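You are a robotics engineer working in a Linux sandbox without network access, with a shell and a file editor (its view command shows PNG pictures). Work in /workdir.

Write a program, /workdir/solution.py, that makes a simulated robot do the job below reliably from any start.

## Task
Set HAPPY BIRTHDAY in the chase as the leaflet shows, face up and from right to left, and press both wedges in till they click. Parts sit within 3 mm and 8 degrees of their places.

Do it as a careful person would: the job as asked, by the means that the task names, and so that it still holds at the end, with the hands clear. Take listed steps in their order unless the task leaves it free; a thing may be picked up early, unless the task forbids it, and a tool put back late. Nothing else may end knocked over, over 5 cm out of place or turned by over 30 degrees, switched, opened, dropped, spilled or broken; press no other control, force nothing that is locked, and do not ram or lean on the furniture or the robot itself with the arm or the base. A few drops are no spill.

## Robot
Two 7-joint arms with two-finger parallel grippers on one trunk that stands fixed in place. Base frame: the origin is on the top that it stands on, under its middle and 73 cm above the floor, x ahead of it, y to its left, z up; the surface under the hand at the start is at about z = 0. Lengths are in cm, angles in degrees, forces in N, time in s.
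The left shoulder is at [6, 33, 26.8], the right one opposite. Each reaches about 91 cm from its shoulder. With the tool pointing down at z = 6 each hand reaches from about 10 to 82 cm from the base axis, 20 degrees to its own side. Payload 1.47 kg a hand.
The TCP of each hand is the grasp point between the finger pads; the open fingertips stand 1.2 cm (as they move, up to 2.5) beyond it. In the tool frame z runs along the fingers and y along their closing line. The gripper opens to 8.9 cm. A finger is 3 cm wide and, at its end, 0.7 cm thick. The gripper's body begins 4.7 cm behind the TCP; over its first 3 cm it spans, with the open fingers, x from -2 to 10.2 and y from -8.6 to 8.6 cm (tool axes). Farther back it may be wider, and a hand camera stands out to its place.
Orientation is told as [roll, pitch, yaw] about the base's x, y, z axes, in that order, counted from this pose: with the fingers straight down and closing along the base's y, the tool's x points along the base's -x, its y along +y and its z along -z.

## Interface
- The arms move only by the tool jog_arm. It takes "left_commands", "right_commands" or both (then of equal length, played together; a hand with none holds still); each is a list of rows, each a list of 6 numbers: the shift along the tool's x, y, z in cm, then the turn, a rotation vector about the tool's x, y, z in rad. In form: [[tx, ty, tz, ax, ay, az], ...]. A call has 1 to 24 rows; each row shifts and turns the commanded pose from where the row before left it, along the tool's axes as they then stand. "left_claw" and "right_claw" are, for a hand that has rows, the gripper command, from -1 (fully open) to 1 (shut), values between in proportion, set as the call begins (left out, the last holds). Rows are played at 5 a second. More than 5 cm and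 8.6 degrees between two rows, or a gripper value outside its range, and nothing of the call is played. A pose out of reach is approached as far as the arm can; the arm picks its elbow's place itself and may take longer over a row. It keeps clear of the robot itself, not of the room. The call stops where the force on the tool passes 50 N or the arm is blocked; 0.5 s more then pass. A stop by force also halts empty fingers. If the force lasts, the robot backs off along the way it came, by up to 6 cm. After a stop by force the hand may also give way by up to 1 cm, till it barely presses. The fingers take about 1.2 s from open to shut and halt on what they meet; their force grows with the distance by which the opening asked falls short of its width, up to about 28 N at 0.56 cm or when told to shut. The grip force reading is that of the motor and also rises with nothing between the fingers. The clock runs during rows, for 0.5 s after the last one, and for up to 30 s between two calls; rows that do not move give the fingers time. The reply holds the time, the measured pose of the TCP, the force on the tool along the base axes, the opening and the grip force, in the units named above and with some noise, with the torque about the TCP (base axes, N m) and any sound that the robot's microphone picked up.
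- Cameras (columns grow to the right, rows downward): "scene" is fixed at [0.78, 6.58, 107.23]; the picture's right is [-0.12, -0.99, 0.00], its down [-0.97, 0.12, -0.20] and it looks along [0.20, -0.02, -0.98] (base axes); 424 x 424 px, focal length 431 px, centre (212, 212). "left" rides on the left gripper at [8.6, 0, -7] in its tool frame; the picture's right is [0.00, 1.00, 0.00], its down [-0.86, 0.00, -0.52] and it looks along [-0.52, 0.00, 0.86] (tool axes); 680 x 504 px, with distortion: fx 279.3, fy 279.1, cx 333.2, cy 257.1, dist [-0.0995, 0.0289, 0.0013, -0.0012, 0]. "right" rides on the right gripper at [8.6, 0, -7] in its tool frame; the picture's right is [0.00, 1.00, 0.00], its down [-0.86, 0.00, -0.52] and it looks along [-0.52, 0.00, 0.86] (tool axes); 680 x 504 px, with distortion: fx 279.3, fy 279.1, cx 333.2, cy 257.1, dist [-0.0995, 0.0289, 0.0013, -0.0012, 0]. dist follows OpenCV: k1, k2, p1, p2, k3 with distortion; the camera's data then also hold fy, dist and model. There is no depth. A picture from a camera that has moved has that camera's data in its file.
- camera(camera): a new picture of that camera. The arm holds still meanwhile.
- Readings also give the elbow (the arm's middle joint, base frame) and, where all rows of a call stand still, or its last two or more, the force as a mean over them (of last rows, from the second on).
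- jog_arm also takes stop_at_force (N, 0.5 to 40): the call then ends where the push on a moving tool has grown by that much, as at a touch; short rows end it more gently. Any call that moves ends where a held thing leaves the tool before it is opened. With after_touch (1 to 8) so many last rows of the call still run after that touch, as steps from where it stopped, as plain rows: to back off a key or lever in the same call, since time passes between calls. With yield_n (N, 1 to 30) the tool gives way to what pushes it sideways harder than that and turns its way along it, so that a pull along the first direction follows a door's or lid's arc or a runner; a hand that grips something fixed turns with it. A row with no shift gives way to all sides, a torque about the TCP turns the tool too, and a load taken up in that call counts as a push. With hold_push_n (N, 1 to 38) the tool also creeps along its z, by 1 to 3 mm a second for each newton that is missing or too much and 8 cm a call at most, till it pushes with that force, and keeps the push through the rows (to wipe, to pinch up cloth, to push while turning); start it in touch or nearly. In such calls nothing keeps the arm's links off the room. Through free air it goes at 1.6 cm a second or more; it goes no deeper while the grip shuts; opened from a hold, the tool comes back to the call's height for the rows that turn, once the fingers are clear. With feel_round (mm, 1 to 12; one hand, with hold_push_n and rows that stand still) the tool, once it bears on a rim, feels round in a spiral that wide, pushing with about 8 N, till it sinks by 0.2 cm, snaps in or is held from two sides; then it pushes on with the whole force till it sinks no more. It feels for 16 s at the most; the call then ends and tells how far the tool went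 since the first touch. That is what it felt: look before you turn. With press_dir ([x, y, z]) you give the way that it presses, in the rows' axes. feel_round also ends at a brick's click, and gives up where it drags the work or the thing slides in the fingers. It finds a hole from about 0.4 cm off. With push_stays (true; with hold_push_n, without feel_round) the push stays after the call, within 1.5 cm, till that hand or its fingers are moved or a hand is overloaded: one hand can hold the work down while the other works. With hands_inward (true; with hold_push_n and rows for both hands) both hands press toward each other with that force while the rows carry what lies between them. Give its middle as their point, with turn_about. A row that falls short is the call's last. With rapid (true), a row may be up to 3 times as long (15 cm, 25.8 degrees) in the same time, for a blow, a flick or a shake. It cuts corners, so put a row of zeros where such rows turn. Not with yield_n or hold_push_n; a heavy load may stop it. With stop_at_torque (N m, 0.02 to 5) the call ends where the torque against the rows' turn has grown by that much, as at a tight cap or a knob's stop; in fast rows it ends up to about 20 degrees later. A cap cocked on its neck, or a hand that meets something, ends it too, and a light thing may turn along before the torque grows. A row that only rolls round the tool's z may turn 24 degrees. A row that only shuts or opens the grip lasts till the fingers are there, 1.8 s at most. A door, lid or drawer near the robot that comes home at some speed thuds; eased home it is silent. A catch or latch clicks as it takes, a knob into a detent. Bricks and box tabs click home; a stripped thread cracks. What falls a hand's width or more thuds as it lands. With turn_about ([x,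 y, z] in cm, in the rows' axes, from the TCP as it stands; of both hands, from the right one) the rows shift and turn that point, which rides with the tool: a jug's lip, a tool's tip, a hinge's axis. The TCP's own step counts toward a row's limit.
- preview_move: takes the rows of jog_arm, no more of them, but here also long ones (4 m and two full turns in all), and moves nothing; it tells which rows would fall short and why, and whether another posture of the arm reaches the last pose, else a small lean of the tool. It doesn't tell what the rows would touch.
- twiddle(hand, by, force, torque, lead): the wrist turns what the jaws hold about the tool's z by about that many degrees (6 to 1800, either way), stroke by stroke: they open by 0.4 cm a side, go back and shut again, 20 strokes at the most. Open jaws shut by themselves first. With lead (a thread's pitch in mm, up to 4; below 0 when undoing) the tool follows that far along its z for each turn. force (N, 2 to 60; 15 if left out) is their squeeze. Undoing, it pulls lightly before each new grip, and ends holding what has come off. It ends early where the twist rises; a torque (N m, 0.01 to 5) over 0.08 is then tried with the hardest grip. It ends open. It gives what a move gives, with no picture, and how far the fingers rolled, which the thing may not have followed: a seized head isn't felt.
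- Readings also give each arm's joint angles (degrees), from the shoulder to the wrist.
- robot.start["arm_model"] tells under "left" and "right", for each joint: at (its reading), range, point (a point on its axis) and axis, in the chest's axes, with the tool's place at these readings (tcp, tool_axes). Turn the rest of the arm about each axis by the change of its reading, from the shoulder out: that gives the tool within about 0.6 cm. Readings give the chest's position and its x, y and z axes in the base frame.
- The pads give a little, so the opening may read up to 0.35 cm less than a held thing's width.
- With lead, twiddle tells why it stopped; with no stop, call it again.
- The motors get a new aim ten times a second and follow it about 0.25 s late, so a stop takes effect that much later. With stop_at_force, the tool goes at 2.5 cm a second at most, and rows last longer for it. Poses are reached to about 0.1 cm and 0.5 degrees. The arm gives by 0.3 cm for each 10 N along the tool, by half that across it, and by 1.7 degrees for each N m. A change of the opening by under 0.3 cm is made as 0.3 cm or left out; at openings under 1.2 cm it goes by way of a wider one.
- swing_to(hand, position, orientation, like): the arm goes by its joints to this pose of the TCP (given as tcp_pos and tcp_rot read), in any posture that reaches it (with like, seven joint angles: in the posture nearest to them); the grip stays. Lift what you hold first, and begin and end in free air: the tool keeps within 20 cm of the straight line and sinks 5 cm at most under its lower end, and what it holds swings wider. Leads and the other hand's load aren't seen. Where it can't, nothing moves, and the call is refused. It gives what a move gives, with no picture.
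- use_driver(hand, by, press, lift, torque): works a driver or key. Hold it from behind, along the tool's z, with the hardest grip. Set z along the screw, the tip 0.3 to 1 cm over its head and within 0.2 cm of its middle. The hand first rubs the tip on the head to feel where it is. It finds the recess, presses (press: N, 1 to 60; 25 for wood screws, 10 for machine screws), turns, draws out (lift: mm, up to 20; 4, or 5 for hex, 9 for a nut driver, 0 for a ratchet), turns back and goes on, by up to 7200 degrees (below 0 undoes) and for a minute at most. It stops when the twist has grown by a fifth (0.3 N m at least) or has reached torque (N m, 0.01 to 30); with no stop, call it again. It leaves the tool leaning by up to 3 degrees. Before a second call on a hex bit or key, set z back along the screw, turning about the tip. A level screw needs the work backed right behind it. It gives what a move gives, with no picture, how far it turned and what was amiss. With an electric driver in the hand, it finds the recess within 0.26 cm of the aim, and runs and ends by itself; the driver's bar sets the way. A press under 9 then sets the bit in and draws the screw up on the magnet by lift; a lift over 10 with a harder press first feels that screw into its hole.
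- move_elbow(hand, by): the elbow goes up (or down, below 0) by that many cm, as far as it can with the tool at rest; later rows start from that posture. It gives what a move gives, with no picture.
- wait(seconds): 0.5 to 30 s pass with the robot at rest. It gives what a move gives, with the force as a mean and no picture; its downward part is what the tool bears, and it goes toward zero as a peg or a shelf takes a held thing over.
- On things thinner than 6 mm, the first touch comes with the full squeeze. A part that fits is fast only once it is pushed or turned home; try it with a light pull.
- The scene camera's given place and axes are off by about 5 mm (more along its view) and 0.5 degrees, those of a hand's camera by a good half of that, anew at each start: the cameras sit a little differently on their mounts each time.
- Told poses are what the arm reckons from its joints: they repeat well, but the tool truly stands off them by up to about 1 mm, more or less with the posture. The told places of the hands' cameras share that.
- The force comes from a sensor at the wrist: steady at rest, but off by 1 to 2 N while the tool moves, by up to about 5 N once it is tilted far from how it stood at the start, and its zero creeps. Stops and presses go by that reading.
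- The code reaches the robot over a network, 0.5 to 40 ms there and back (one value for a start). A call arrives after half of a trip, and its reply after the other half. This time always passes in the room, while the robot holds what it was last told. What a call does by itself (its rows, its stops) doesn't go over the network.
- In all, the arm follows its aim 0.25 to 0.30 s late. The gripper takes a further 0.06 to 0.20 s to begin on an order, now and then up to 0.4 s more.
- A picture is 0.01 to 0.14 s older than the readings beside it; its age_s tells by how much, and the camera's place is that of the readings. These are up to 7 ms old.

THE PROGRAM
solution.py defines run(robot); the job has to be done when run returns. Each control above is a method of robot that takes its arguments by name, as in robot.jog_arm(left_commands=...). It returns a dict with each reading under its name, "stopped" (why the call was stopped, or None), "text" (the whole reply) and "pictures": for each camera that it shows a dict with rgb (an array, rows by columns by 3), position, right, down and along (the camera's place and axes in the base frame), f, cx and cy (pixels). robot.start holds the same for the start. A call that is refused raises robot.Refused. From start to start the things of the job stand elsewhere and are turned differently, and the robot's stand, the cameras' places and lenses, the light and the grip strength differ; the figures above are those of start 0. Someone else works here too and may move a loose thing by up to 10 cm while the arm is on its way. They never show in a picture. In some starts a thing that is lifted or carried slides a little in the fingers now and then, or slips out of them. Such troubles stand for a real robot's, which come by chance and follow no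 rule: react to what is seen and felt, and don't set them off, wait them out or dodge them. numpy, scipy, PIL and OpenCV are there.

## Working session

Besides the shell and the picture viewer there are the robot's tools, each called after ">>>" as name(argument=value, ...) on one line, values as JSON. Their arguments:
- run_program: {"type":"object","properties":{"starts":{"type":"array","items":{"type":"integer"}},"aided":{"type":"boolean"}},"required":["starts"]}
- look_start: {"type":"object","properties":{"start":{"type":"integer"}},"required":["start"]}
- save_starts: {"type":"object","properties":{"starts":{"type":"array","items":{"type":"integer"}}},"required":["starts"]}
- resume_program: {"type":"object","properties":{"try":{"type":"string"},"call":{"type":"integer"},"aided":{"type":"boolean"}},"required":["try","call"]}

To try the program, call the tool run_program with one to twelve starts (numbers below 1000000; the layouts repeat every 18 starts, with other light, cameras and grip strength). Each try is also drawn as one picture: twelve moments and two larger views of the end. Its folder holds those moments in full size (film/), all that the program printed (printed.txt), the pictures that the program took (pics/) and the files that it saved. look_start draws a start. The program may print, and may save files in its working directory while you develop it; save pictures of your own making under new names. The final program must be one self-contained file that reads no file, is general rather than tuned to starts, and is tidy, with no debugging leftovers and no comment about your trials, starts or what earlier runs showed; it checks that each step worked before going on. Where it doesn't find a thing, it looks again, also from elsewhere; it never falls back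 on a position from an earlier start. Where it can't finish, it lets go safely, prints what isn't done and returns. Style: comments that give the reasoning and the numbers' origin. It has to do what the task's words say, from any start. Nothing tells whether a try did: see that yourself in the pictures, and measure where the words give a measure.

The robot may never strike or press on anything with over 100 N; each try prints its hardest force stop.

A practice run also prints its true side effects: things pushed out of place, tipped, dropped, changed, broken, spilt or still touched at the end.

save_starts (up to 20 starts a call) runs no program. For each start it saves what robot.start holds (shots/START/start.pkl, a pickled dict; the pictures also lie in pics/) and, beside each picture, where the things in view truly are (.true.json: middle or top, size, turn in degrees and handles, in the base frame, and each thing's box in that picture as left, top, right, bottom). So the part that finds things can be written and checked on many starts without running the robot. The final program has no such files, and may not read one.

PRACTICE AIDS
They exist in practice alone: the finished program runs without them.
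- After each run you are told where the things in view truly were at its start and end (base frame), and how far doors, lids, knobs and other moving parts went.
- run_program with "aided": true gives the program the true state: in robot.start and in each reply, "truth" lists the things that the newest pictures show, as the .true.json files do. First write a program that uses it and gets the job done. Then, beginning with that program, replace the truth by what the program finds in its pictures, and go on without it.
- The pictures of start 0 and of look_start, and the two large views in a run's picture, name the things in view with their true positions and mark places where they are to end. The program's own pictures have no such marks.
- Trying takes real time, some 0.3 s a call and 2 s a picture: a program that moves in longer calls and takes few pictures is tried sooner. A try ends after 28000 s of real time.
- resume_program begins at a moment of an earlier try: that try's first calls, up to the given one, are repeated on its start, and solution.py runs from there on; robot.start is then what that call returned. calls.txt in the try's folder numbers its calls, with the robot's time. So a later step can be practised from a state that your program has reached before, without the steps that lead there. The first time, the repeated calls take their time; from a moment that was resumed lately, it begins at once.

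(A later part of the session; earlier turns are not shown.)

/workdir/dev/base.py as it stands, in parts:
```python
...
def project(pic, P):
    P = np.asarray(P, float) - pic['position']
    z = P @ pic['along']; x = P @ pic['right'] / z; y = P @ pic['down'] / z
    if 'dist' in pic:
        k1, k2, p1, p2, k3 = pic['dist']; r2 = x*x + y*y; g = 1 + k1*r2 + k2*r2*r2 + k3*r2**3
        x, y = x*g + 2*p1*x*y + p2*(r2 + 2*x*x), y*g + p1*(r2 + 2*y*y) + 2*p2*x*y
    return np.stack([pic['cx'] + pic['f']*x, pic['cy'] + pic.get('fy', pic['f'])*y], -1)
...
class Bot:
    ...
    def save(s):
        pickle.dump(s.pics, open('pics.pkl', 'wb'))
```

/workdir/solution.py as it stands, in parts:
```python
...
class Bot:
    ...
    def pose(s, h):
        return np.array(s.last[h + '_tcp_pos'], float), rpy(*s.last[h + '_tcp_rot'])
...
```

```bash
cd /workdir; grep -v -e '^\[' -e STOPPED runs/005_start0/printed.txt | sed 's/stopped in row.*//; s/ None//' | cut -c1-100 | head -62
```

```text
go left [40 40 30] err [-0.04  0.01  0.06] [-0.1 -0.2  0.1] t 1.4 [57.9, -47.2, -48.7, 127.5, -33.4,
go right [41 -7 20] err [ 0.05 -0.01 -0.02] [-0.1  0.3 -0.2] t 4.3 [38.8, -4.3, -2.3, 126.5, -0.1, 5
go right [41 -7  7] err [0.03 0.02 0.02] [ 0.1 -0.3  0.2] t 5.6 [38.1, 8.8, -1.5, 135.6, 0.2, 35.4, 
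zero 6.3 [41.0, -6.99, 6.99] [0.2, 0.1, -89.9] [-0.1, 0.0, 0.0] 8.88 0.1
zero 7.1 [41.01, -6.99, 7.0] [0.2, 0.1, -89.9] [0.0, -0.2, -0.3] 8.88 0.1
zero 7.8 [41.01, -6.99, 7.0] [0.2, 0.1, -89.9] [0.1, -0.3, -0.3] 8.88 0.1
y+.03 8.6 [41.01, -6.99, 7.0] [0.2, 0.1, -89.9] [0.0, -0.1, -0.3] 8.88 0.0
y+.03 9.3 [41.13, -7.0, 7.01] [0.2, 0.1, -89.9] [0.1, 0.1, 0.0] 8.88 0.2
y+.03 10.0 [41.12, -7.0, 7.01] [0.2, 0.1, -89.9] [-0.1, -0.2, -0.1] 8.88 0.1
y+.03 10.7 [41.12, -7.0, 7.01] [0.2, 0.1, -89.9] [0.1, -0.3, 0.0] 8.88 0.0
y+.03 11.5 [41.23, -7.02, 7.01] [0.2, 0.1, -89.9] [0.1, 0.0, 0.1] 8.88 0.0
y+.03 12.2 [41.22, -7.02, 7.0] [0.2, 0.1, -89.9] [0.1, 0.0, 0.1] 8.88 0.1
y-.03 12.9 [41.22, -7.02, 7.0] [0.2, 0.1, -89.9] [-0.1, -0.1, 0.0] 8.88 0.1
y-.03 13.7 [41.22, -7.02, 7.0] [0.2, 0.1, -89.9] [0.0, 0.0, 0.0] 8.88 0.1
y-.03 14.4 [41.1, -6.99, 6.99] [0.2, 0.1, -89.8] [0.1, 0.0, 0.2] 8.88 0.1
y-.03 15.1 [41.12, -7.0, 6.99] [0.2, 0.1, -89.9] [0.0, 0.0, -0.1] 8.88 0.1
y-.03 15.9 [41.11, -7.0, 6.99] [0.2, 0.1, -89.9] [0.0, 0.1, 0.0] 8.88 0.1
y-.03 16.6 [41.01, -6.99, 6.98] [0.2, 0.1, -89.8] [-0.1, 0.0, 0.0] 8.88 0.1
up 17.5 [40.95, -7.0, 11.04] [0.3, 0.1, -89.8] [-0.2, 0.0, 0.0] 8.88 0.0
down 18.5 [41.1, -6.92, 7.04] [0.2, 0.1, -89.9] [0.3, 0.0, -0.3] 8.88 0.0
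up 19.4 [41.01, -6.98, 10.98] [0.3, 0.1, -89.8] [0.2, -0.2, -0.2] 8.88 0.1
down 20.7 [41.0, -6.93, 7.01] [0.2, 0.1, -89.8] [0.1, -0.1, 0.0] 8.88 0.0
up 21.7 [40.96, -6.97, 11.02] [0.2, 0.1, -89.9] [0.1, -0.1, -0.4] 8.88 0.0
down 23.4 [41.04, -6.94, 7.02] [0.2, 0.1, -89.8] [0.1, -0.2, 0.0] 8.88 0.0
up 24.3 [40.94, -7.0, 10.98] [0.2, 0.1, -89.9] [-0.6, -0.1, 0.0] 8.88 0.0
down 26.5 [41.04, -6.95, 7.01] [0.3, 0.1, -89.8] [-0.1, 0.1, 0.0] 8.88 0.0
claw-1 27.2 [41.04, -6.95, 7.0] [0.2, 0.1, -89.8] [-0.1, 0.1, -0.2] 8.88 0.0
claw-0.5 28.4 [41.04, -6.95, 7.0] [0.2, 0.1, -89.8] [-0.1, 0.0, 0.1] 6.68 0.0
claw0 29.5 [41.04, -6.95, 6.99] [0.2, 0.1, -89.8] [-0.1, 0.2, -0.2] 4.48 0.0
claw0.2 30.5 [41.04, -6.95, 6.99] [0.2, 0.1, -89.8] [-0.1, 0.0, 0.0] 3.6 0.0
claw0.4 31.6 [41.04, -6.95, 6.98] [0.2, 0.1, -89.8] [0.0, 0.0, 0.1] 2.68 0.0
claw0.6 32.8 [41.04, -6.95, 6.98] [0.2, 0.1, -89.8] [0.0, 0.2, -0.1] 1.8 0.1
claw0.8 34.0 [41.02, -6.97, 6.99] [0.2, 0.1, -89.8] [0.1, 0.1, -0.3] 0.8 0.1
claw1 35.0 [41.02, -6.97, 6.99] [0.2, 0.1, -89.8] [0.1, 0.0, -0.2] 0.0 23.0
go right [41.  -7.   5.5] err [ 0.01  0.01 -0.04] [ 0.  -0.2  0.2] t 35.7 [36.0, 11.0, 0.7, 135.9, -
mat 1 40.1 [40.98, -6.99, 3.35] [0.2, 0.0, -89.8] [-0.2, 0.0, 0.4] 0.0 22.4 
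  rest 41.2 [41.0, -6.99, 3.35] [0.2, 0.1, -89.8] [0.0, 0.2, -0.1] 0.0 23.1
go right [41.  -7.   5.5] err [-0.03  0.01 -0.07] [-0.  -0.2 -0.4] t 42.5 [39.3, 11.0, -2.6, 135.9, 
mat 0.4 46.8 [41.03, -6.97, 3.42] [0.1, 0.0, -90.3] [-0.3, -0.2, 0.7] 2.72 0.3 
  rest 47.9 [41.04, -6.97, 3.43] [0.2, 0.0, -90.4] [0.0, -0.1, 0.2] 2.68 0.0
go right [41.  -7.   5.5] err [ 0.   -0.05 -0.04] [0.1 0.3 0.1] t 49.2 [38.5, 11.1, -2.0, 135.6, 1.2
mat 0 53.6 [41.03, -7.01, 3.29] [-0.3, 0.0, -89.9] [-0.2, -0.1, 0.5] 4.4 0.1 
  rest 54.7 [41.03, -7.01, 3.29] [-0.3, 0.1, -89.9] [-0.2, -0.2, -0.1] 4.4 0.1
go right [41.  -7.   5.5] err [-0.06 -0.04 -0.03] [ 0.  -0.1  0.1] t 56.0 [38.4, 10.8, -1.8, 136.1, 
mat -0.5 60.7 [40.98, -7.04, 2.87] [0.1, 0.0, -89.9] [-0.2, -0.4, 0.7] 6.72 0.5 
  rest 61.9 [40.98, -7.04, 2.87] [0.1, 0.0, -89.9] [-0.2, -0.2, 0.4] 6.68 0.0
go right [41.  -7.   5.5] err [-0.03  0.04  0.04] [-0.1 -0.   0.1] t 63.1 [38.0, 11.0, -1.3, 135.7, 
mat -1 68.5 [41.0, -6.99, 2.13] [0.0, -0.1, -89.9] [0.2, -0.1, 0.1] 8.88 0.1 
  rest 69.6 [41.0, -6.99, 2.13] [0.0, -0.1, -89.9] [0.1, 0.0, 0.1] 8.88 0.2
go right [41 -7  9] err [-0.05  0.01  0.  ] [0. 0. 0.] t 70.7 [39.1, 6.2, -2.4, 134.7, 0.4, 39.2, -3
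go right [30.4 -0.1  9. ] err [-0.03  0.02  0.02] [-0.1 -0.2 -0.1] t 71.8 [47.6, 1.8, 6.0, 140.2, -0
go right [30.4 -0.1  5.5] err [ 0.06  0.02 -0.04] [ 0.1  0.4 -0. ] t 72.6 [47.1, 7.2, 6.1, 141.1, -0
floor 74.4 [30.43, -0.09, 4.45] [-0.4, 0.0, -104.0] [0.0, -0.2, 0.7] 0.0 21.1 
  rest 75.5 [30.43, -0.08, 4.45] [-0.4, 0.0, -104.0] [-0.1, 0.1, 0.2] 0.0 21.3
go right [30.4 -0.1  7. ] err [ 0.   -0.06  0.02] [ 0.2 -0.1 -0. ] t 76.4 [47.0, 4.5, 6.4, 141.2, -1
go right [34.6  -1.15  7.  ] err [ 0.01  0.01 -0.01] [-0.4  0.1 -0. ] t 77.3 [43.8, 7.8, 4.3, 136.7,
wall 79.5 [34.6, -1.11, 5.36] [0.0, -0.4, -104.0] [-0.5, -0.4, 0.9] 0.0 21.1 
  rest 80.7 [34.62, -1.09, 5.36] [0.0, -0.4, -104.0] [-0.1, 0.0, 0.1] 0.0 21.8
go right [34.6  -1.15 15.  ] err [-0.05 -0.08  0.02] [ 0.2 -0.  -0. ] t 81.8 [42.8, -2.2, 5.2, 133.2
go right [36 -4 18] err [ 0.01  0.04 -0.04] [-0.1 -0.1 -0.1] t 84.3 [37.1, -6.6, 6.9, 132.5, 0.8, 54
go left [36 30 30] err [1.68 4.18 0.1 ] [19.6 19.7 34.6] t 86.7 [89.0, -115.6, -41.9, 137.8, -56.0, 
go left [36.    7.57 25.72] err [ 1.6  25.53  4.31] [19.  19.2 33.6] t 88.1 [89.5, -116.0, -42.4, 13
```

```bash
cd /workdir; cat > dev/geo.py <<'EOF'
import sys; sys.path.insert(0,'/workdir/dev')
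from base import *
from scipy.optimize import least_squares
def corrected(pic, d):
    A = np.stack([pic['right'], pic['down'], pic['along']], 1)
    u,_,vt=np.linalg.svd(A); A=u@vt
    B = A @ Rot.from_rotvec(np.radians(d[3:6])).as_matrix()
    q = dict(pic); q['position'] = pic['position'] + A @ d[:3]; q['right'], q['down'], q['along'] = B.T
    return q
def sample(img, uv):
    uv=np.asarray(uv,np.float32); sh=uv.shape[:-1]; m=uv.reshape(-1,2); n=len(m); w=1024; pad=(-n)%w
    m=np.vstack([m,np.zeros((pad,2),np.float32)]).reshape(-1,w,2)
    o=cv2.remap(img,m[...,0],m[...,1],cv2.INTER_CUBIC,borderMode=cv2.BORDER_REPLICATE)
    return o.reshape(-1,*img.shape[2:])[:n].reshape(*sh,*img.shape[2:])
def find_edges(img, uv, nrm, r):
    t=np.arange(-r-1,r+1.01,0.25); tan=nrm[:,::-1]*[1,-1]
    pr=sum(sample(img,uv[:,None]+t[None,:,None]*nrm[:,None]+k*tan[:,None]) for k in (-1,0,1))/3
    g=np.linalg.norm(pr[:,4:]-pr[:,:-4],axis=2); t=t[2:-2]
    i=(g[:,1:-1]*np.exp(-0.5*(t[1:-1]/r)**2)).argmax(1)+1; k=np.arange(len(i))
    a,b,c=g[k,i-1],g[k,i],g[k,i+1]
    off=t[i]+0.25*np.clip(0.5*(a-c)/np.minimum(a-2*b+c,-1e-6),-1,1)
    return off,b
def ortho(pic, O, ex, ey, w, h, res):
    xs=(np.arange(int(w/res))+.5)*res-w/2; ys=h/2-(np.arange(int(h/res))+.5)*res
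    P=np.asarray(O,float)+xs[None,:,None]*np.asarray(ex,float)+ys[:,None,None]*np.asarray(ey,float)
    uv=project(pic,P).astype(np.float32)
    return cv2.remap(pic['rgb'],uv[...,0],uv[...,1],cv2.INTER_CUBIC)
EOF
cat > dev/chasefit.py <<'EOF'
from geo import *
P=[p for p in pickle.load(open('runs/004_start0/pics.pkl','rb')) if p['tag'].startswith('chase')]
names=dict(x=30.4,y=-0.1,yaw=-104,Lx=10.4,Ly=5.1,top=2.9,ix0=-8.5,ix1=8.5,iy0=-3.55,iy1=3.55,nx0=-9.3,nx1=9.3,ny=0.85,fl=2.0,lx=4.15,ly0=-4.85,ly1=-3.85,rx=-7.1,ry=0.88,d0=0,d1=0,d2=0,d3=0,d4=0,d5=0)
K=list(names); x0=np.array(list(names.values()),float)
def segs(m):
    g=type('G',(),m); S=[]; T=g.top
    def add(a,b,n=None,tag=''): S.append((a,b,n,tag))
    for s in (-1,1):
        add((-g.Lx,s*g.Ly,T),(g.Lx,s*g.Ly,T),(0,-s,0),'outer_y%d'%s); add((s*g.Lx,-g.Ly,T),(s*g.Lx,g.Ly,T),(-s,0,0),'outer_x%d'%s)
        iy=g.iy1 if s>0 else g.iy0; ix=g.ix1 if s>0 else g.ix0; nx=g.nx1 if s>0 else g.nx0
        add((-8,iy,T),(8,iy,T),None,'in_y%d'%s)
        for t in (-1,1):
            add((ix,t*1.0,T),(ix,t*3.3,T),None,'in_x%d'%s); add((s*8.7,t*g.ny,T),(s*10.2,t*g.ny,T),None,'notch_y')
        add((nx,-.7,T),(nx,.7,T),None,'notch_x%d'%s)
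        add((s*g.lx,g.ly0,T),(s*g.lx,g.ly1,T),None,'lab_x')
        add((g.rx,s*1.1,g.fl),(g.rx,s*2.8,g.fl),None,'red_x'); add((-7.9,s*g.ry,g.fl),(-7.2,s*g.ry,g.fl),None,'red_y')
    add((-g.lx,g.ly0,T),(g.lx,g.ly0,T),None,'lab_y0'); add((-g.lx,g.ly1,T),(g.lx,g.ly1,T),None,'lab_y1')
    return S
N=[max(3,int(np.linalg.norm(np.subtract(a,b))/0.2)) for a,b,_,_ in segs(names)]
tags=np.concatenate([[s[3]]*n for s,n in zip(segs(names),N)])
def pts(x):
    m=dict(zip(K,x)); R=Rot.from_euler('z',m['yaw'],degrees=True).as_matrix(); A=[];D=[];Nn=[]
    for (a,b,n,_),k in zip(segs(m),N):
        a=np.array(a,float);b=np.array(b,float); t=(np.arange(k)+1)/(k+1)
        A.append(a+t[:,None]*(b-a)); D.append(np.tile((b-a)/np.linalg.norm(b-a),(k,1))); Nn.append(np.tile(n if n else (0,0,1),(k,1)))
    return np.vstack(A)@R.T+[m['x'],m['y'],0],np.vstack(D)@R.T,np.vstack(Nn)@R.T
x=np.concatenate([x0,np.zeros(3*len(P))])
def cam(x,i):
    q=corrected(P[i],x[len(K)-6:len(K)]); q['position']=q['position']+x[len(K)+3*i:len(K)+3*i+3]; return q
for r in (8,6,4,3,2,2,1.5):
    obs=[]
    A,D,Nn=pts(x)
    for i,p in enumerate(P):
        q=cam(x,i); uv=project(q,A); t=project(q,A+0.05*D)-uv; t/=np.linalg.norm(t,axis=1,keepdims=True); n=t[:,::-1]*[1,-1]
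        img=p['rgb'].astype(np.float32); off,g=find_edges(img,uv,n,r)
        ok=(((q['position']-A)*Nn).sum(1)>0)&(uv[:,1]>5)&(uv[:,0]>5)&(uv[:,0]<675)&((uv[:,1]<300)|((abs(uv[:,0]-333)<90)&(uv[:,1]<440)))&(g>6)&((A-q['position'])@q['along']>3)
        obs.append((ok,(uv+off[:,None]*n)[ok],n[ok]))
    def res(x,prior=True):
        A=pts(x)[0]; o=[((project(cam(x,i),A[ok])-e)*n).sum(1) for i,(ok,e,n) in enumerate(obs)]
        if not prior: return o
        fixed=[(x[K.index(k)]-names[k])*(300 if r>3 else 1) for k in K[3:-6]]+[(x[K.index('top')]-2.9)*100]
        return np.concatenate(o+[np.array(fixed),x[len(K):]*60,x[len(K)-6:len(K)]*3])
    x=least_squares(res,x,loss='soft_l1',f_scale=0.4 if r<4 else 2,max_nfev=12).x
o=np.concatenate(res(x,False)); tg=np.concatenate([tags[ok] for ok,_,_ in obs])
print(dict(zip(K,np.round(x,3).tolist()))); print(np.round(x[len(K):].reshape(-1,3),3)); print({str(t):(int((tg==t).sum()),round(float(np.median(abs(o[tg==t]))),2)) for t in sorted(set(tg))})
np.save('tmp/d0.npy',x[len(K)-6:len(K)])
R=Rot.from_euler('z',x[2],degrees=True).as_matrix()
im=ortho(cam(x,0),[x[0],x[1],2.9],R[:,0],R[:,1],22,11,0.016)
cv2.imwrite('tmp/a.png',im[:,:,::-1])
EOF
PYTHONPATH=dev python3 dev/chasefit.py
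python3 - <<'EOF'
import pickle, numpy as np, cv2
P={p['tag']:p for p in pickle.load(open('/workdir/runs/005_start0/pics.pkl','rb'))}
def f(p,s=2): return cv2.resize(p['rgb'][270:470,140:540,::-1],None,fx=s,fy=s,interpolation=cv2.INTER_CUBIC)
im=np.vstack([np.hstack([f(P[t],1.6) for t in r]) for r in (['claw-1','claw0'],['claw0.4','claw1'])])
cv2.imwrite('/workdir/tmp/b.png',(255*(im/255)**0.7).astype(np.uint8))
EOF
```

```text
Traceback (most recent call last):
  File "/workdir/dev/chasefit.py", line 1, in <module>
    from geo import *
  File "/workdir/dev/geo.py", line 2, in <module>
    from base import *
  File "/workdir/dev/base.py", line 1, in <module>
    import numpy as np, cv2, pickle
ModuleNotFoundError: No module named 'cv2'
```

View /workdir/tmp/b.png

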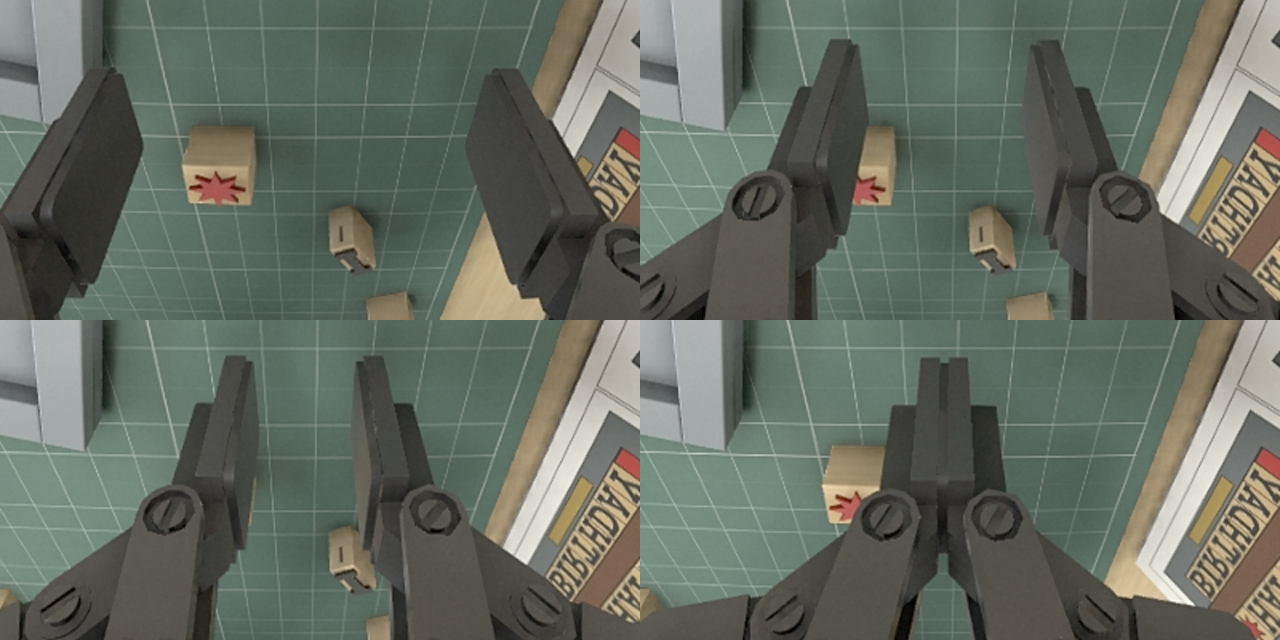

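```bash
cd /workdir; time python3 dev/chasefit.py
```

```text
{'x': 30.443, 'y': -0.108, 'yaw': -104.183, 'Lx': 10.395, 'Ly': 5.085, 'top': 2.898, 'ix0': -8.432, 'ix1': 8.422, 'iy0': -3.514, 'iy1': 3.521, 'nx0': -9.231, 'nx1': 9.219, 'ny': 0.863, 'fl': 2.055, 'lx': 4.02, 'ly0': -5.085, 'ly1': -3.787, 'rx': -7.032, 'ry': 0.857, 'd0': 0.152, 'd1': -0.152, 'd2': -0.115, 'd3': 0.136, 'd4': -0.088, 'd5': -0.119}
[[-0.03   0.025 -0.002]
 [-0.003  0.019  0.021]
 [ 0.    -0.002 -0.012]
 [ 0.001 -0.002  0.01 ]
 [ 0.029 -0.01  -0.014]
 [ 0.002 -0.002 -0.008]
 [ 0.016  0.008  0.029]
 [-0.019 -0.054  0.009]]
{'in_x-1': (121, 0.2), 'in_x1': (106, 0.38), 'in_y-1': (528, 0.18), 'in_y1': (378, 0.13), 'lab_x': (47, 0.56), 'lab_y0': (285, 0.15), 'lab_y1': (300, 0.3), 'notch_x-1': (36, 0.15), 'notch_x1': (32, 0.15), 'notch_y': (154, 0.34), 'outer_x-1': (255, 0.09), 'outer_x1': (186, 0.13), 'outer_y-1': (479, 0.14), 'outer_y1': (444, 0.09), 'red_x': (100, 0.1), 'red_y': (37, 0.14)}
real	0m3.978s
user	0m6.474s
sys	0m0.249s
```

View /workdir/tmp/a.png

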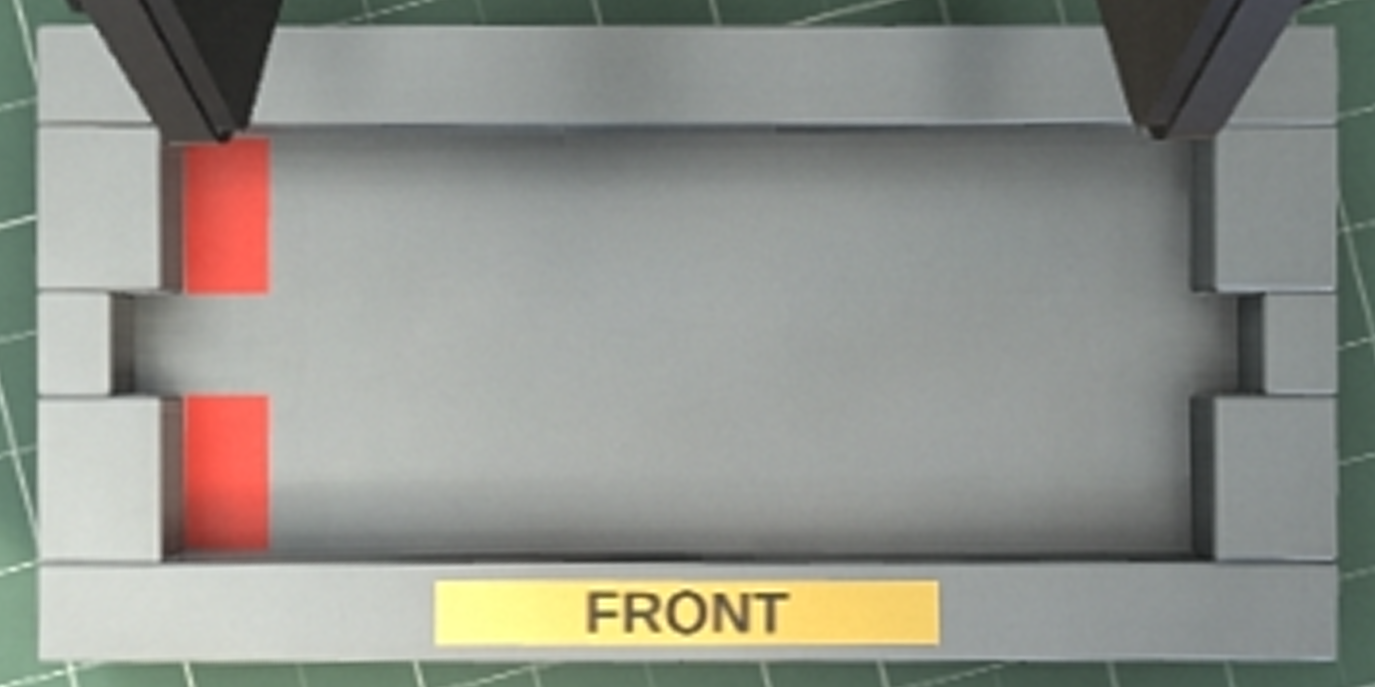

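```bash
cd /workdir; mkdir -p parts
cat > parts/10_basics.py <<'EOF'
import itertools

import cv2
import numpy as np
from scipy import ndimage
from scipy.spatial.transform import Rotation

EX, EY, EZ = np.eye(3)
DOWN = np.diag([-1.0, 1.0, -1.0])       # the tool's axes at roll = pitch = yaw = 0


def unit(v):
    v = np.asarray(v, float)
    return v / np.linalg.norm(v, axis=-1, keepdims=True)


def turn(axis, degrees):
    return Rotation.from_rotvec(np.radians(degrees) * unit(axis)).as_matrix()


def rotvec(R):
    """Rotation vector in degrees."""
    return Rotation.from_matrix(R).as_rotvec(degrees=True)


def spin(vector):
    """Matrix of a rotation vector in degrees."""
    return Rotation.from_rotvec(vector, degrees=True).as_matrix()


def wrap(degrees):
    return (degrees + 180.0) % 360.0 - 180.0


def bearing(v):
    return np.degrees(np.arctan2(v[..., 1], v[..., 0]))


def swing(a, b):
    """Rotation vector (degrees) of the shortest turn that takes direction a to b."""
    c = np.cross(a, b)
    s = np.linalg.norm(c)
    return c * np.degrees(np.arctan2(s, a @ b)) / max(s, 1e-9)


class Pose:
    """A rigid placement: p is the origin, the columns of R are the axes."""

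    def __init__(self, p=(0, 0, 0), R=np.eye(3)):
        self.p, self.R = np.array(p, float), np.array(R, float)

    def __matmul__(self, other):
        return Pose(self(other.p), self.R @ other.R)

    def __call__(self, points):
        return np.asarray(points, float) @ self.R.T + self.p

    def local(self, points):
        return (np.asarray(points, float) - self.p) @ self.R

    def inverse(self):
        return Pose(-self.p @ self.R, self.R.T)

    def shifted(self, by):
        return Pose(self.p + by, self.R)

    def nudged(self, d):
        """Shifted by d[:3] (cm) and turned by d[3:] (degrees), both in its own axes."""
        return Pose(self(d[:3]), self.R @ spin(d[3:]))

    def offset_to(self, other):
        """The nudge that leads to the other pose."""
        return np.r_[self.local(other.p), rotvec(self.R.T @ other.R)]


def flat_pose(x, y, z, yaw):
    return Pose((x, y, z), turn(EZ, yaw))


def tool_axes(yaw, lean=0.0):
    """Fingers down, then leant about their closing line; a lean above 0 lowers the camera."""
    return turn(EZ, yaw) @ turn(EY, -lean) @ DOWN


def heading_and_tilt(R):
    """Splits tool axes into a yaw and the tilt (a rotation vector in the yawed frame)."""
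    tilt = swing(-EZ, R[:, 2])
    yaw = bearing(-(spin(-tilt) @ R)[:, 0])
    return yaw, turn(EZ, -yaw) @ tilt
EOF
cat > parts/20_chain.py <<'EOF'


# ---------------------------------------------------------------- the arm's joints

class Chain:
    """Forward and inverse kinematics from robot.start["arm_model"], for many poses at once."""

    def __init__(self, model, chest):
        self.at = np.array(model["at"], float)
        self.limits = np.array(model["range"], float)
        self.points = chest(model["point"])
        self.axes = unit(np.array(model["axis"]) @ chest.R.T)
        self.tool = chest @ Pose(model["tcp"], np.array(model["tool_axes"]).T)
        self.shoulder = self.points[0]

    def forward(self, q):
        """Points on the seven axes, the axes, the TCP and the tool's axes for rows of angles."""
        n = len(q)
        R, t = np.tile(np.eye(3), (n, 1, 1)), np.zeros((n, 3))
        points, axes = np.empty((n, 7, 3)), np.empty((n, 7, 3))
        for i, (point, axis) in enumerate(zip(self.points, self.axes)):
            points[:, i], axes[:, i] = R @ point + t, R @ axis
            R = R @ spin((q[:, i] - self.at[i])[:, None] * axis)
            t = points[:, i] - R @ point
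        return points, axes, R @ self.tool.p + t, R @ self.tool.R

    def inverse(self, poses, swivel=0.0, seed=None):
        """Angles that reach the poses with the third joint held at swivel (0: elbow on top).

        Also gives each solution's distance from the joints' limits in degrees, below 0 where
        the pose is out of reach.
        """
        p, R = np.array([a.p for a in poses]), np.array([a.R for a in poses])
        if seed is None:
            # An elbow-up posture that faces the wrist, which lies 25 cm behind the TCP.
            q = np.tile([0.0, 10.0, 0.0, 120.0, 0.0, 50.0, 0.0], (len(p), 1))
            q[:, 0] = bearing(p - 25 * R[:, :, 2] - self.shoulder) * self.axes[0, 2] - swivel
            q[:, 2] = swivel
            _, axes, _, have = self.forward(q)
            q[:, 6] = (bearing(R[:, :, 1]) - bearing(have[:, :, 1])) * np.sign(axes[:, 6, 2])
        else:
            q = np.array(seed, float)
        free = [0, 1, 3, 4, 5, 6]
        for _ in range(25):
            points, axes, tcp, have = self.forward(q)
            # 20 cm for a radian weighs turns and shifts about alike.
            miss = np.c_[p - tcp, 20 * np.radians(rotvec(R @ have.transpose(0, 2, 1)))]
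            J = np.concatenate([np.cross(axes, tcp[:, None] - points), 20 * axes], 2)[:, free]
            step = np.degrees(np.linalg.solve(J @ J.transpose(0, 2, 1) + np.eye(6),
                                              J @ miss[:, :, None])[:, :, 0])
            q[:, free] += step / np.maximum(1, abs(step).max(1, keepdims=True) / 20)
        q = wrap(q)
        margin = np.minimum(q - self.limits[:, 0], self.limits[:, 1] - q).min(1)
        return q, np.where(np.linalg.norm(miss, axis=1) < 0.1, margin, -90.0)

    def yaw_between(self, q0, q1):
        """How far the tool yaws while the joints go evenly from one posture to the other."""
        R = self.forward(np.linspace(q0, q1, 24))[3]
        return wrap(np.diff([heading_and_tilt(a)[0] for a in R])).sum()
EOF
cat > dev/t_ik.py <<'EOF'
import pickle,time
exec(open('parts/10_basics.py').read()+open('parts/20_chain.py').read())
d=pickle.load(open('shots/0/start.pkl','rb'))
chest=Pose(d['chest position'],np.array(d['chest axes']).T)
C={h:Chain(d['arm_model'][h],chest) for h in ('left','right')}
np.set_printoptions(precision=1,suppress=True,linewidth=150)
print(C['right'].forward(np.array([[-129.4, 25.4, 116.7, 159.0, -37.6, 38.8, -159.2],[47.1, 7.2, 6.1, 141.1, -0.7, 31.9, -22.3]]))[2], 'want 36.8 -36.7 7.06 / 30.46 -.08 5.46')
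print(C['right'].forward(np.zeros((1,7)))[0],C['left'].forward(np.zeros((1,7)))[1])
for h in C:
  P=[Pose((6+r,33 if h=='left' else -33,5),tool_axes(-90)) for r in (15,18,20,22,25,30,50,70,75,80)]
  t=time.time(); q,m=C[h].inverse(P); print(np.c_[q,m],time.time()-t)
EOF
python3 dev/t_ik.py
```

```text
[[ 36.8 -36.7   7. ]
 [ 30.4  -0.1   5.5]] want 36.8 -36.7 7.06 / 30.46 -.08 5.46
[[[  6.  -33.   26.8]
  [  6.  -33.   26.8]
  [  6.  -33.   56.1]
  [ 11.2 -33.   56.1]
  [  3.5 -33.   90.4]
  [  3.5 -33.   90.4]
  [ -4.1 -33.  100.1]]] [[[ 0.  0. -1.]
  [-0.  1.  0.]
  [-0. -0. -1.]
  [-0.  1. -0.]
  [ 0. -0. -1.]
  [ 0.  1.  0.]
  [ 0. -0. -1.]]]
[[   0.   -68.3    0.  -167.5   -0.    55.8   90.  -164.5]
 [   0.   -46.7    0.  -173.7   -0.    40.4   90.  -170.7]
 [   0.   -37.4    0.  -177.7   -0.    35.    90.  -174.7]
 [   0.   -30.1    0.   178.5   -0.    31.6   90.     2.5]
 [   0.   -21.5    0.   172.8   -0.    28.7   90.     8.2]
 [   0.   -10.5    0.   163.3   -0.    27.3   90.    17.7]
 [   0.    21.2    0.   121.5   -0.    37.3   90.    59.5]
 [   0.    60.1    0.    54.4   -0.    65.5   90.    57.4]
 [   0.    79.1    0.    20.    -0.    79.4   90.   -90. ]
 [   0.    79.7    0.    20.    -0.    75.4   90.   -90. ]] 0.007742404937744141
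[[  -0.   -68.4    0.  -167.5    0.    55.9  -90.  -164.5]
 [  -0.   -46.7    0.  -173.8    0.    40.5  -90.  -170.8]
 [  -0.   -37.4    0.  -177.7    0.    35.1  -90.  -174.7]
 [  -0.   -30.1    0.   178.5    0.    31.6  -90.     2.5]
 [  -0.   -21.5    0.   172.8    0.    28.8  -90.     8.2]
 [  -0.   -10.5    0.   163.2    0.    27.3  -90.    17.8]
 [  -0.    21.2    0.   121.5   -0.    37.3  -90.    59.5]
 [  -0.    60.1    0.    54.4   -0.    65.5  -90.    57.4]
 [  -0.    79.1    0.    20.    -0.    79.4  -90.   -90. ]
 [  -0.    79.7    0.    20.    -0.    75.4  -90.   -90. ]] 0.006231784820556641
```

```bash
cd /workdir; cat > dev/tmp_hand.py <<'EOF'


import pickle, time
np.set_printoptions(precision=2, suppress=True, linewidth=160)
CAM = Pose((8.6, 0, -7), np.array([[0, 1, 0], [-0.856, 0, -0.517], [-0.517, 0, 0.856]]).T)
class Hand:
    def __init__(s, robot, name, shared):
        s.robot, s.name, s.sh = robot, name, shared
        st = robot.start
        s.chain = Chain(st['arm_model'][name], Pose(st['chest position'], np.array(st['chest axes']).T))
        s.aim = s.pose; s.side = 1 if name == 'left' else -1; s.verbose = True
    def read(s, k): return s.sh['last'][s.name + '_' + k]
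    @property
    def pose(s): return Pose(s.read('tcp_pos'), Rotation.from_euler('xyz', s.read('tcp_rot'), degrees=True).as_matrix() @ DOWN)
    @property
    def q(s): return np.array(s.read('joint angles'))
    def rows(s, path, step=4.8):
        out = []; a = s.aim
        for b in path:
            d = a.offset_to(b); n = int(max(1, np.ceil(np.linalg.norm(d[:3])/step), np.ceil(np.linalg.norm(d[3:])/8.4)))
            c = a
            for k in range(1, n+1):
                e = a.nudged(d*k/n); r = c.offset_to(e); out.append([*map(float, r[:3]), *map(float, np.radians(r[3:]))]); c = e
            a = b
        return out
    def follow(s, path, step=4.8, gap=None, **kw):
        rows = s.rows(path, step); stopped = None
        if gap is not None: kw[s.name + '_claw'] = float(np.clip(1 - gap/4.45, -1, 1))
        for i in range(0, len(rows), 24):
            s.sh['last'] = s.robot.jog_arm(**{s.name + '_commands': rows[i:i+24]}, **kw); stopped = s.sh['last']['stopped']
            if stopped: break
        s.aim = s.pose if stopped else path[-1]
        d = s.aim.offset_to(s.pose)
        if s.verbose or stopped or abs(d).max() > 0.7: print(s.name, s.sh['last']['time'], s.aim.p, 'dev', d, s.q.round().astype(int), (stopped or '')[:150])
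        if np.linalg.norm(d[:3]) > 0.4 or np.linalg.norm(d[3:]) > 1.5: s.aim = s.pose
        return stopped
    def solve(s, goal):
        best = None
        for sw in (0, 20, -20, 40, -40):
            q, m = s.chain.inverse([goal], sw)
            if m[0] > 8: return q[0]
            if best is None or m[0] > best[1]: best = (q[0], m[0])
        return best[0] if best[1] > 2 else None
    def path(s, goal, q, height=16):
        a = s.aim; y0, t0 = heading_and_tilt(a.R); y1, t1 = heading_and_tilt(goal.R)
        dy = s.chain.yaw_between(s.q, q); dy += wrap(y1 - y0 - dy)
        p0, p1 = a.p.copy(), goal.p.copy(); p0[2] = max(p0[2], height); p1[2] = max(p1[2], height)
        c = s.chain.shoulder[:2]; rmin = min(np.linalg.norm(p0[:2]-c), np.linalg.norm(p1[:2]-c), 30)
        n = int(max(1, np.ceil(np.linalg.norm(p1-p0)/4), np.ceil(np.hypot(dy, np.linalg.norm(t1-t0))/8)))
        out = []
        for f in np.linspace(0, 1, n+1):
            p = p0 + f*(p1-p0); r = np.linalg.norm(p[:2]-c); p[:2] = c + (p[:2]-c)*max(1, rmin/r)
            out.append(Pose(p, turn(EZ, y0+f*dy) @ spin(t0+f*(t1-t0)) @ DOWN))
        return out + [goal]
    def travel(s, goal, height=16, **kw):
        q = s.solve(goal)
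        if q is None: print('no IK', goal.p); return False
        s.follow(s.path(goal, q, height), **kw)
        if abs(s.q - q).max() > 30:
            up = Pose([*goal.p[:2], max(goal.p[2], height)], goal.R); s.follow([up]); q = s.solve(up)
            print('  posture', s.q, '->', q)
            try:
                s.sh['last'] = s.robot.swing_to(hand=s.name, position=up.p.tolist(), orientation=Rotation.from_matrix(up.R @ DOWN).as_euler('xyz', degrees=True).tolist(), like=q.tolist())
                s.aim = up; print('  swung', s.q, up.offset_to(s.pose), s.sh['last']['time'])
            except s.robot.Refused as e: print('  refused', e); return False
            s.follow([goal])
        return True
    def look(s, tag=''):
        rep = s.robot.camera(camera=s.name); p = rep['pictures'][s.name]
        p.update(tag=tag, hand=s.name, tcp=(s.pose.p, s.pose.R), gap=s.read('finger_gap'), truth=rep.get('truth')); s.sh['pics'].append(p); return p
    def view_pose(s, target, dist, R):
        return Pose(np.array(target, float) - R @ CAM.R[:, 2]*dist - R @ CAM.p, R)
    def view(s, target, dist, R, tag='', **kw):
        if s.travel(s.view_pose(target, dist, R), **kw): return s.look(tag)
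    def park(s):
        s.travel(Pose(s.chain.shoulder + [12, 28*s.side, 6], tool_axes(-180 + 67*s.side)), height=25)
def setup(robot):
    sh = dict(last=robot.start, pics=[])
    return sh, Hand(robot, 'left', sh), Hand(robot, 'right', sh)
EOF
cat parts/10_basics.py parts/20_chain.py dev/tmp_hand.py > solution.py; cat >> solution.py <<'EOF'
def run(robot):
    sh, L, R = setup(robot)
    L.view([30, 40, 35], 10, tool_axes(90, -40), 'room_left')
    L.view([15, 0, 22], 22, tool_axes(180+50, -30), 'post')
    R.view([30, -45, 35], 10, tool_axes(-90, -40), 'room_right')
    R.travel(Pose([38, -6, 20], tool_axes(-180)), gap=2.7)
    L.view([38, -6, 22], 22, tool_axes(-90, -59), 'side2.7')
    R.follow([R.aim], gap=8.9); L.look('side8.9')
    R.travel(Pose([38, -6, 20], tool_axes(-270))); L.look('front8.9')
    R.follow([R.aim], gap=4.5); L.look('front4.5')
    R.follow([R.aim], gap=2.7); L.look('front2.7')
    L.follow([L.view_pose([38, -6, 19], 14, tool_axes(-90, -59))]); L.look('front2.7near')
    L.follow([L.view_pose([38, -6, 32], 32, tool_axes(-90, -59))]); L.look('front far')
    R.travel(Pose([38, -6, 20], tool_axes(-180))); L.look('side far')
    L.park()
    R.travel(Pose([34, -20, 16], tool_axes(-90)))
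    def prev(goal):
        q = R.solve(goal); m = R.chain.inverse([goal])[1][0]
        if q is None: print('PREV', goal.p, 'noIK', m); return
        path = R.path(goal, q); path = path[:-2][::3] + path[-2:]
        rows = []; a = R.aim
        for b in path:
            d = a.offset_to(b); rows.append([*map(float, d[:3]), *map(float, np.radians(d[3:]))]); a = b
        r = robot.preview_move(right_commands=rows)
        print('PREV', goal.p, heading_and_tilt(goal.R), q.round(), len(rows), r['text'][:400], list(r)[:6])
    for r in (26, 24, 22.5):
        for yaw in (0, -90, -180): prev(Pose([6+r, -33, 5], tool_axes(yaw)))
    for r, lean in ((20, 15), (16, 25), (13, 30), (13, 40), (10.6, 35), (10.6, 50)):
        prev(Pose([6+r, -33, 5], tool_axes(-180, -lean))); prev(Pose([6+r, -33, 5], tool_axes(0, lean)))
    for p in ([20, 33], [24, 33], [18, 20], [10, 10], [12, 0], [8, -8]):
        for yaw in (0, -90): prev(Pose([*p, 5], tool_axes(yaw)))
    R.park()
    pickle.dump(sh['pics'], open('pics.pkl', 'wb'))
EOF
python3 - <<'EOF'
import pickle,numpy as np
np.set_printoptions(precision=3,suppress=True,linewidth=200)
for s in range(0,18,2):
    d=pickle.load(open(f'/workdir/shots/{s}/start.pkl','rb')); p=d['pictures']['left']
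    print(s,p['rgb'].shape,p['position']-d['left_tcp_pos'],p['along'],p['f'],p['fy'],p['cx'],p['cy'],p['dist'],d['pictures']['right']['f'],d['pictures']['scene']['position'])
EOF
```

```text
0 (504, 680, 3) [-8.59 -0.06  7.04] [ 0.518  0.004 -0.855] 279.3 279.1 333.2 257.1 [-0.1    0.029  0.001 -0.001  0.   ] 279.3 [  0.78   6.58 107.23]
2 (504, 680, 3) [-8.63  0.06  7.  ] [ 0.521 -0.001 -0.854] 279.3 279.1 333.2 257.1 [-0.1    0.029  0.001 -0.001  0.   ] 279.3 [  0.23  -5.08 107.16]
4 (504, 680, 3) [-8.56 -0.04  7.09] [ 0.516 -0.    -0.857] 279.3 279.1 333.2 257.1 [-0.1    0.029  0.001 -0.001  0.   ] 279.3 [ -9.09 -13.15 139.88]
6 (504, 680, 3) [-8.66 -0.08  7.08] [ 0.515  0.001 -0.857] 279.3 279.1 333.2 257.1 [-0.1    0.029  0.001 -0.001  0.   ] 279.3 [-10.66  -0.77 109.94]
8 (504, 680, 3) [-8.7   0.01  7.1 ] [ 0.518 -0.002 -0.855] 279.3 279.1 333.2 257.1 [-0.1    0.029  0.001 -0.001  0.   ] 279.3 [  3.79   0.98 108.02]
10 (504, 680, 3) [-8.59 -0.01  7.09] [ 0.517  0.001 -0.856] 279.3 279.1 333.2 257.1 [-0.1    0.029  0.001 -0.001  0.   ] 279.3 [ 2.18 78.16 33.31]
12 (504, 680, 3) [-8.69 -0.01  7.05] [ 0.516 -0.001 -0.857] 279.3 279.1 333.2 257.1 [-0.1    0.029  0.001 -0.001  0.   ] 279.3 [  2.03   1.97 109.15]
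14 (504, 680, 3) [-8.66  0.07  7.06] [ 0.518  0.001 -0.856] 279.3 279.1 333.2 257.1 [-0.1    0.029  0.001 -0.001  0.   ] 279.3 [11.73 77.08 40.72]
16 (504, 680, 3) [-8.69  0.03  7.08] [ 0.517 -0.003 -0.856] 279.3 279.1 333.2 257.1 [-0.1    0.029  0.001 -0.001  0.   ] 279.3 [ -7.41   0.83 111.06]
```

>>> run_program(starts=[18])

```text
start 18: the program ran to its end; ended at 70 s after 64 calls; force stops 3, the hardest at 80 N; side effects: none; picture: runs/006_start18/film.png
truly, at the start (base frame, cm): type chase middle [30.4, -0.1, 1.9], turned -104.0 degrees; spacing bar middle [47.9, 11.7, 1.6], turned -80.0 degrees; star block middle [37.5, -14.5, 2.1], turned 178.0 degrees; letter h block middle [41.5, 29.7, 2.1], turned -77.0 degrees; letter a block middle [15.8, 7.9, 1.2], turned -41.0 degrees; letter p block middle [38.6, 23.2, 2.1], turned 95.0 degrees; letter p block middle [46.5, -30.3, 2.1], turned -71.0 degrees; star block middle [21.8, 34.4, 2.1], turned -71.0 degrees; letter b block middle [32.9, 32.7, 2.1], turned -65.0 degrees; letter i block middle [43.4, -20.5, 2.1], turned 28.0 degrees; letter r block middle [21.8, -14.6, 2.1], turned 15.0 degrees; letter t block middle [21.8, -28.0, 2.1], turned 178.0 degrees; letter h block middle [46.1, -34.8, 2.1], turned 89.0 degrees; letter d block middle [39.1, -36.7, 2.1], turned -70.0 degrees; letter a block middle [32.1, -36.7, 2.1], turned -58.0 degrees; letter y block middle [9.5, 11.7, 1.2], turned 34.0 degrees
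truly, at the end (base frame, cm): type chase middle [30.4, -0.1, 1.9], turned -104.0 degrees; spacing bar middle [47.9, 11.7, 1.6], turned -80.0 degrees; star block middle [37.5, -14.5, 2.1], turned 178.0 degrees; letter h block middle [41.5, 29.7, 2.1], turned -77.0 degrees; letter a block middle [15.8, 7.9, 1.2], turned -41.0 degrees; letter p block middle [38.6, 23.2, 2.1], turned 95.0 degrees; letter p block middle [46.5, -30.3, 2.1], turned -71.0 degrees; letter y block middle [10.4, 19.2, 1.2], turned -121.0 degrees; star block middle [21.8, 34.4, 2.1], turned -71.0 degrees; letter b block middle [32.9, 32.7, 2.1], turned -65.0 degrees; letter i block middle [43.4, -20.5, 2.1], turned 28.0 degrees; letter r block middle [21.8, -14.6, 2.1], turned 15.0 degrees; letter t block middle [21.8, -28.0, 2.1], turned 178.0 degrees; letter h block middle [46.1, -34.8, 2.1], turned 89.0 degrees; letter d block middle [39.1, -36.7, 2.1], turned -70.0 degrees; letter a block middle [32.1, -36.7, 2.1], turned -58.0 degrees
ches the last pose from here; it does with the tool turned by [-11.0, 11.0, 0.0] degrees about the base axes) ['stopped', 'text', 'right hand would fall short', 'pictures']
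PREV [18. 20.  5.] (np.float64(-89.99999999999999), array([0., 0., 0.])) [ 77.  28.   0. 111.  -0.  41. -13.] 6 right hand would fall short: row 5, 6 (row 5: the arm would meet the other arm; short by 3.8 cm and 0.0 degrees; no clear posture reaches the last pose from here; it does with the tool turned by [0.0, 15.0, 0.0] degrees about the base axes) ['stopped', 'text', 'right hand would fall short', 'pictures']
PREV [10. 10.  5.] (np.float64(-0.0), array([0., 0., 0.])) [ 85.  11.   0. 137.  -0.  32. -95.] 6 every row is in reach ['stopped', 'text', 'every row is in reach', 'pictures']
PREV [10. 10.  5.] (np.float64(-89.99999999999999), array([0., 0., 0.])) [ 85.  11.   0. 137.  -0.  32.  -5.] 6 every row is in reach ['stopped', 'text', 'every row is in reach', 'pictures']
PREV [12.  0.  5.] (np.float64(-0.0), array([0., 0., 0.])) [  80.   -4.    0.  156.   -0.   28. -100.] 6 every row is in reach ['stopped', 'text', 'every row is in reach', 'pictures']
PREV [12.  0.  5.] (np.float64(-89.99999999999999), array([0., 0., 0.])) [ 80.  -4.   0. 156.  -0.  28. -10.] 5 every row is in reach ['stopped', 'text', 'every row is in reach', 'pictures']
PREV [ 8. -8.  5.] (np.float64(-0.0), array([0., 0., 0.])) [ 85. -21.   0. 173.  -0.  29. -95.] 6 every row is in reach ['stopped', 'text', 'every row is in reach', 'pictures']
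PREV [ 8. -8.  5.] (np.float64(-89.99999999999999), array([0., 0., 0.])) [ 85. -21.   0. 173.  -0.  29.  -5.] 5 every row is in reach ['stopped', 'text', 'every row is in reach', 'pictures']
right 66.4 [ 22.07 -57.28  31.69] dev [0. 0. 0. 0. 0. 0.] [-14 -44 -25 135 -24  87  11] stopped in row 22 (right hand): the force on the tool passed its limit at 71 N (the readings are from after the stop); the commanded pose is now the m
right 67.6 [ 21.52 -57.21  31.69] dev [0. 0. 0. 0. 0. 0.] [-16 -45 -23 136 -25  87  14] stopped in row 4 (right hand): the force on the tool passed its limit at 76 N (the readings are from after the stop); the commanded pose is now the me
  posture [-15.8 -44.6 -22.9 136.3 -24.9  87.2  13.6] -> [-66.78 -34.09   0.   131.19   0.    82.91   0.22]
  swung [-38.8 -41.2  -7.5 137.  -15.8  84.2   4.4] [ -2.63  -3.93   0.67 -10.49   2.45 -19.79] 68.9
right 69.7 [ 18.01 -61.01  32.8 ] dev [ -2.7   -4.05   0.66  -8.88   1.7  -17.84] [-39 -41  -8 136 -14  84   5]
```

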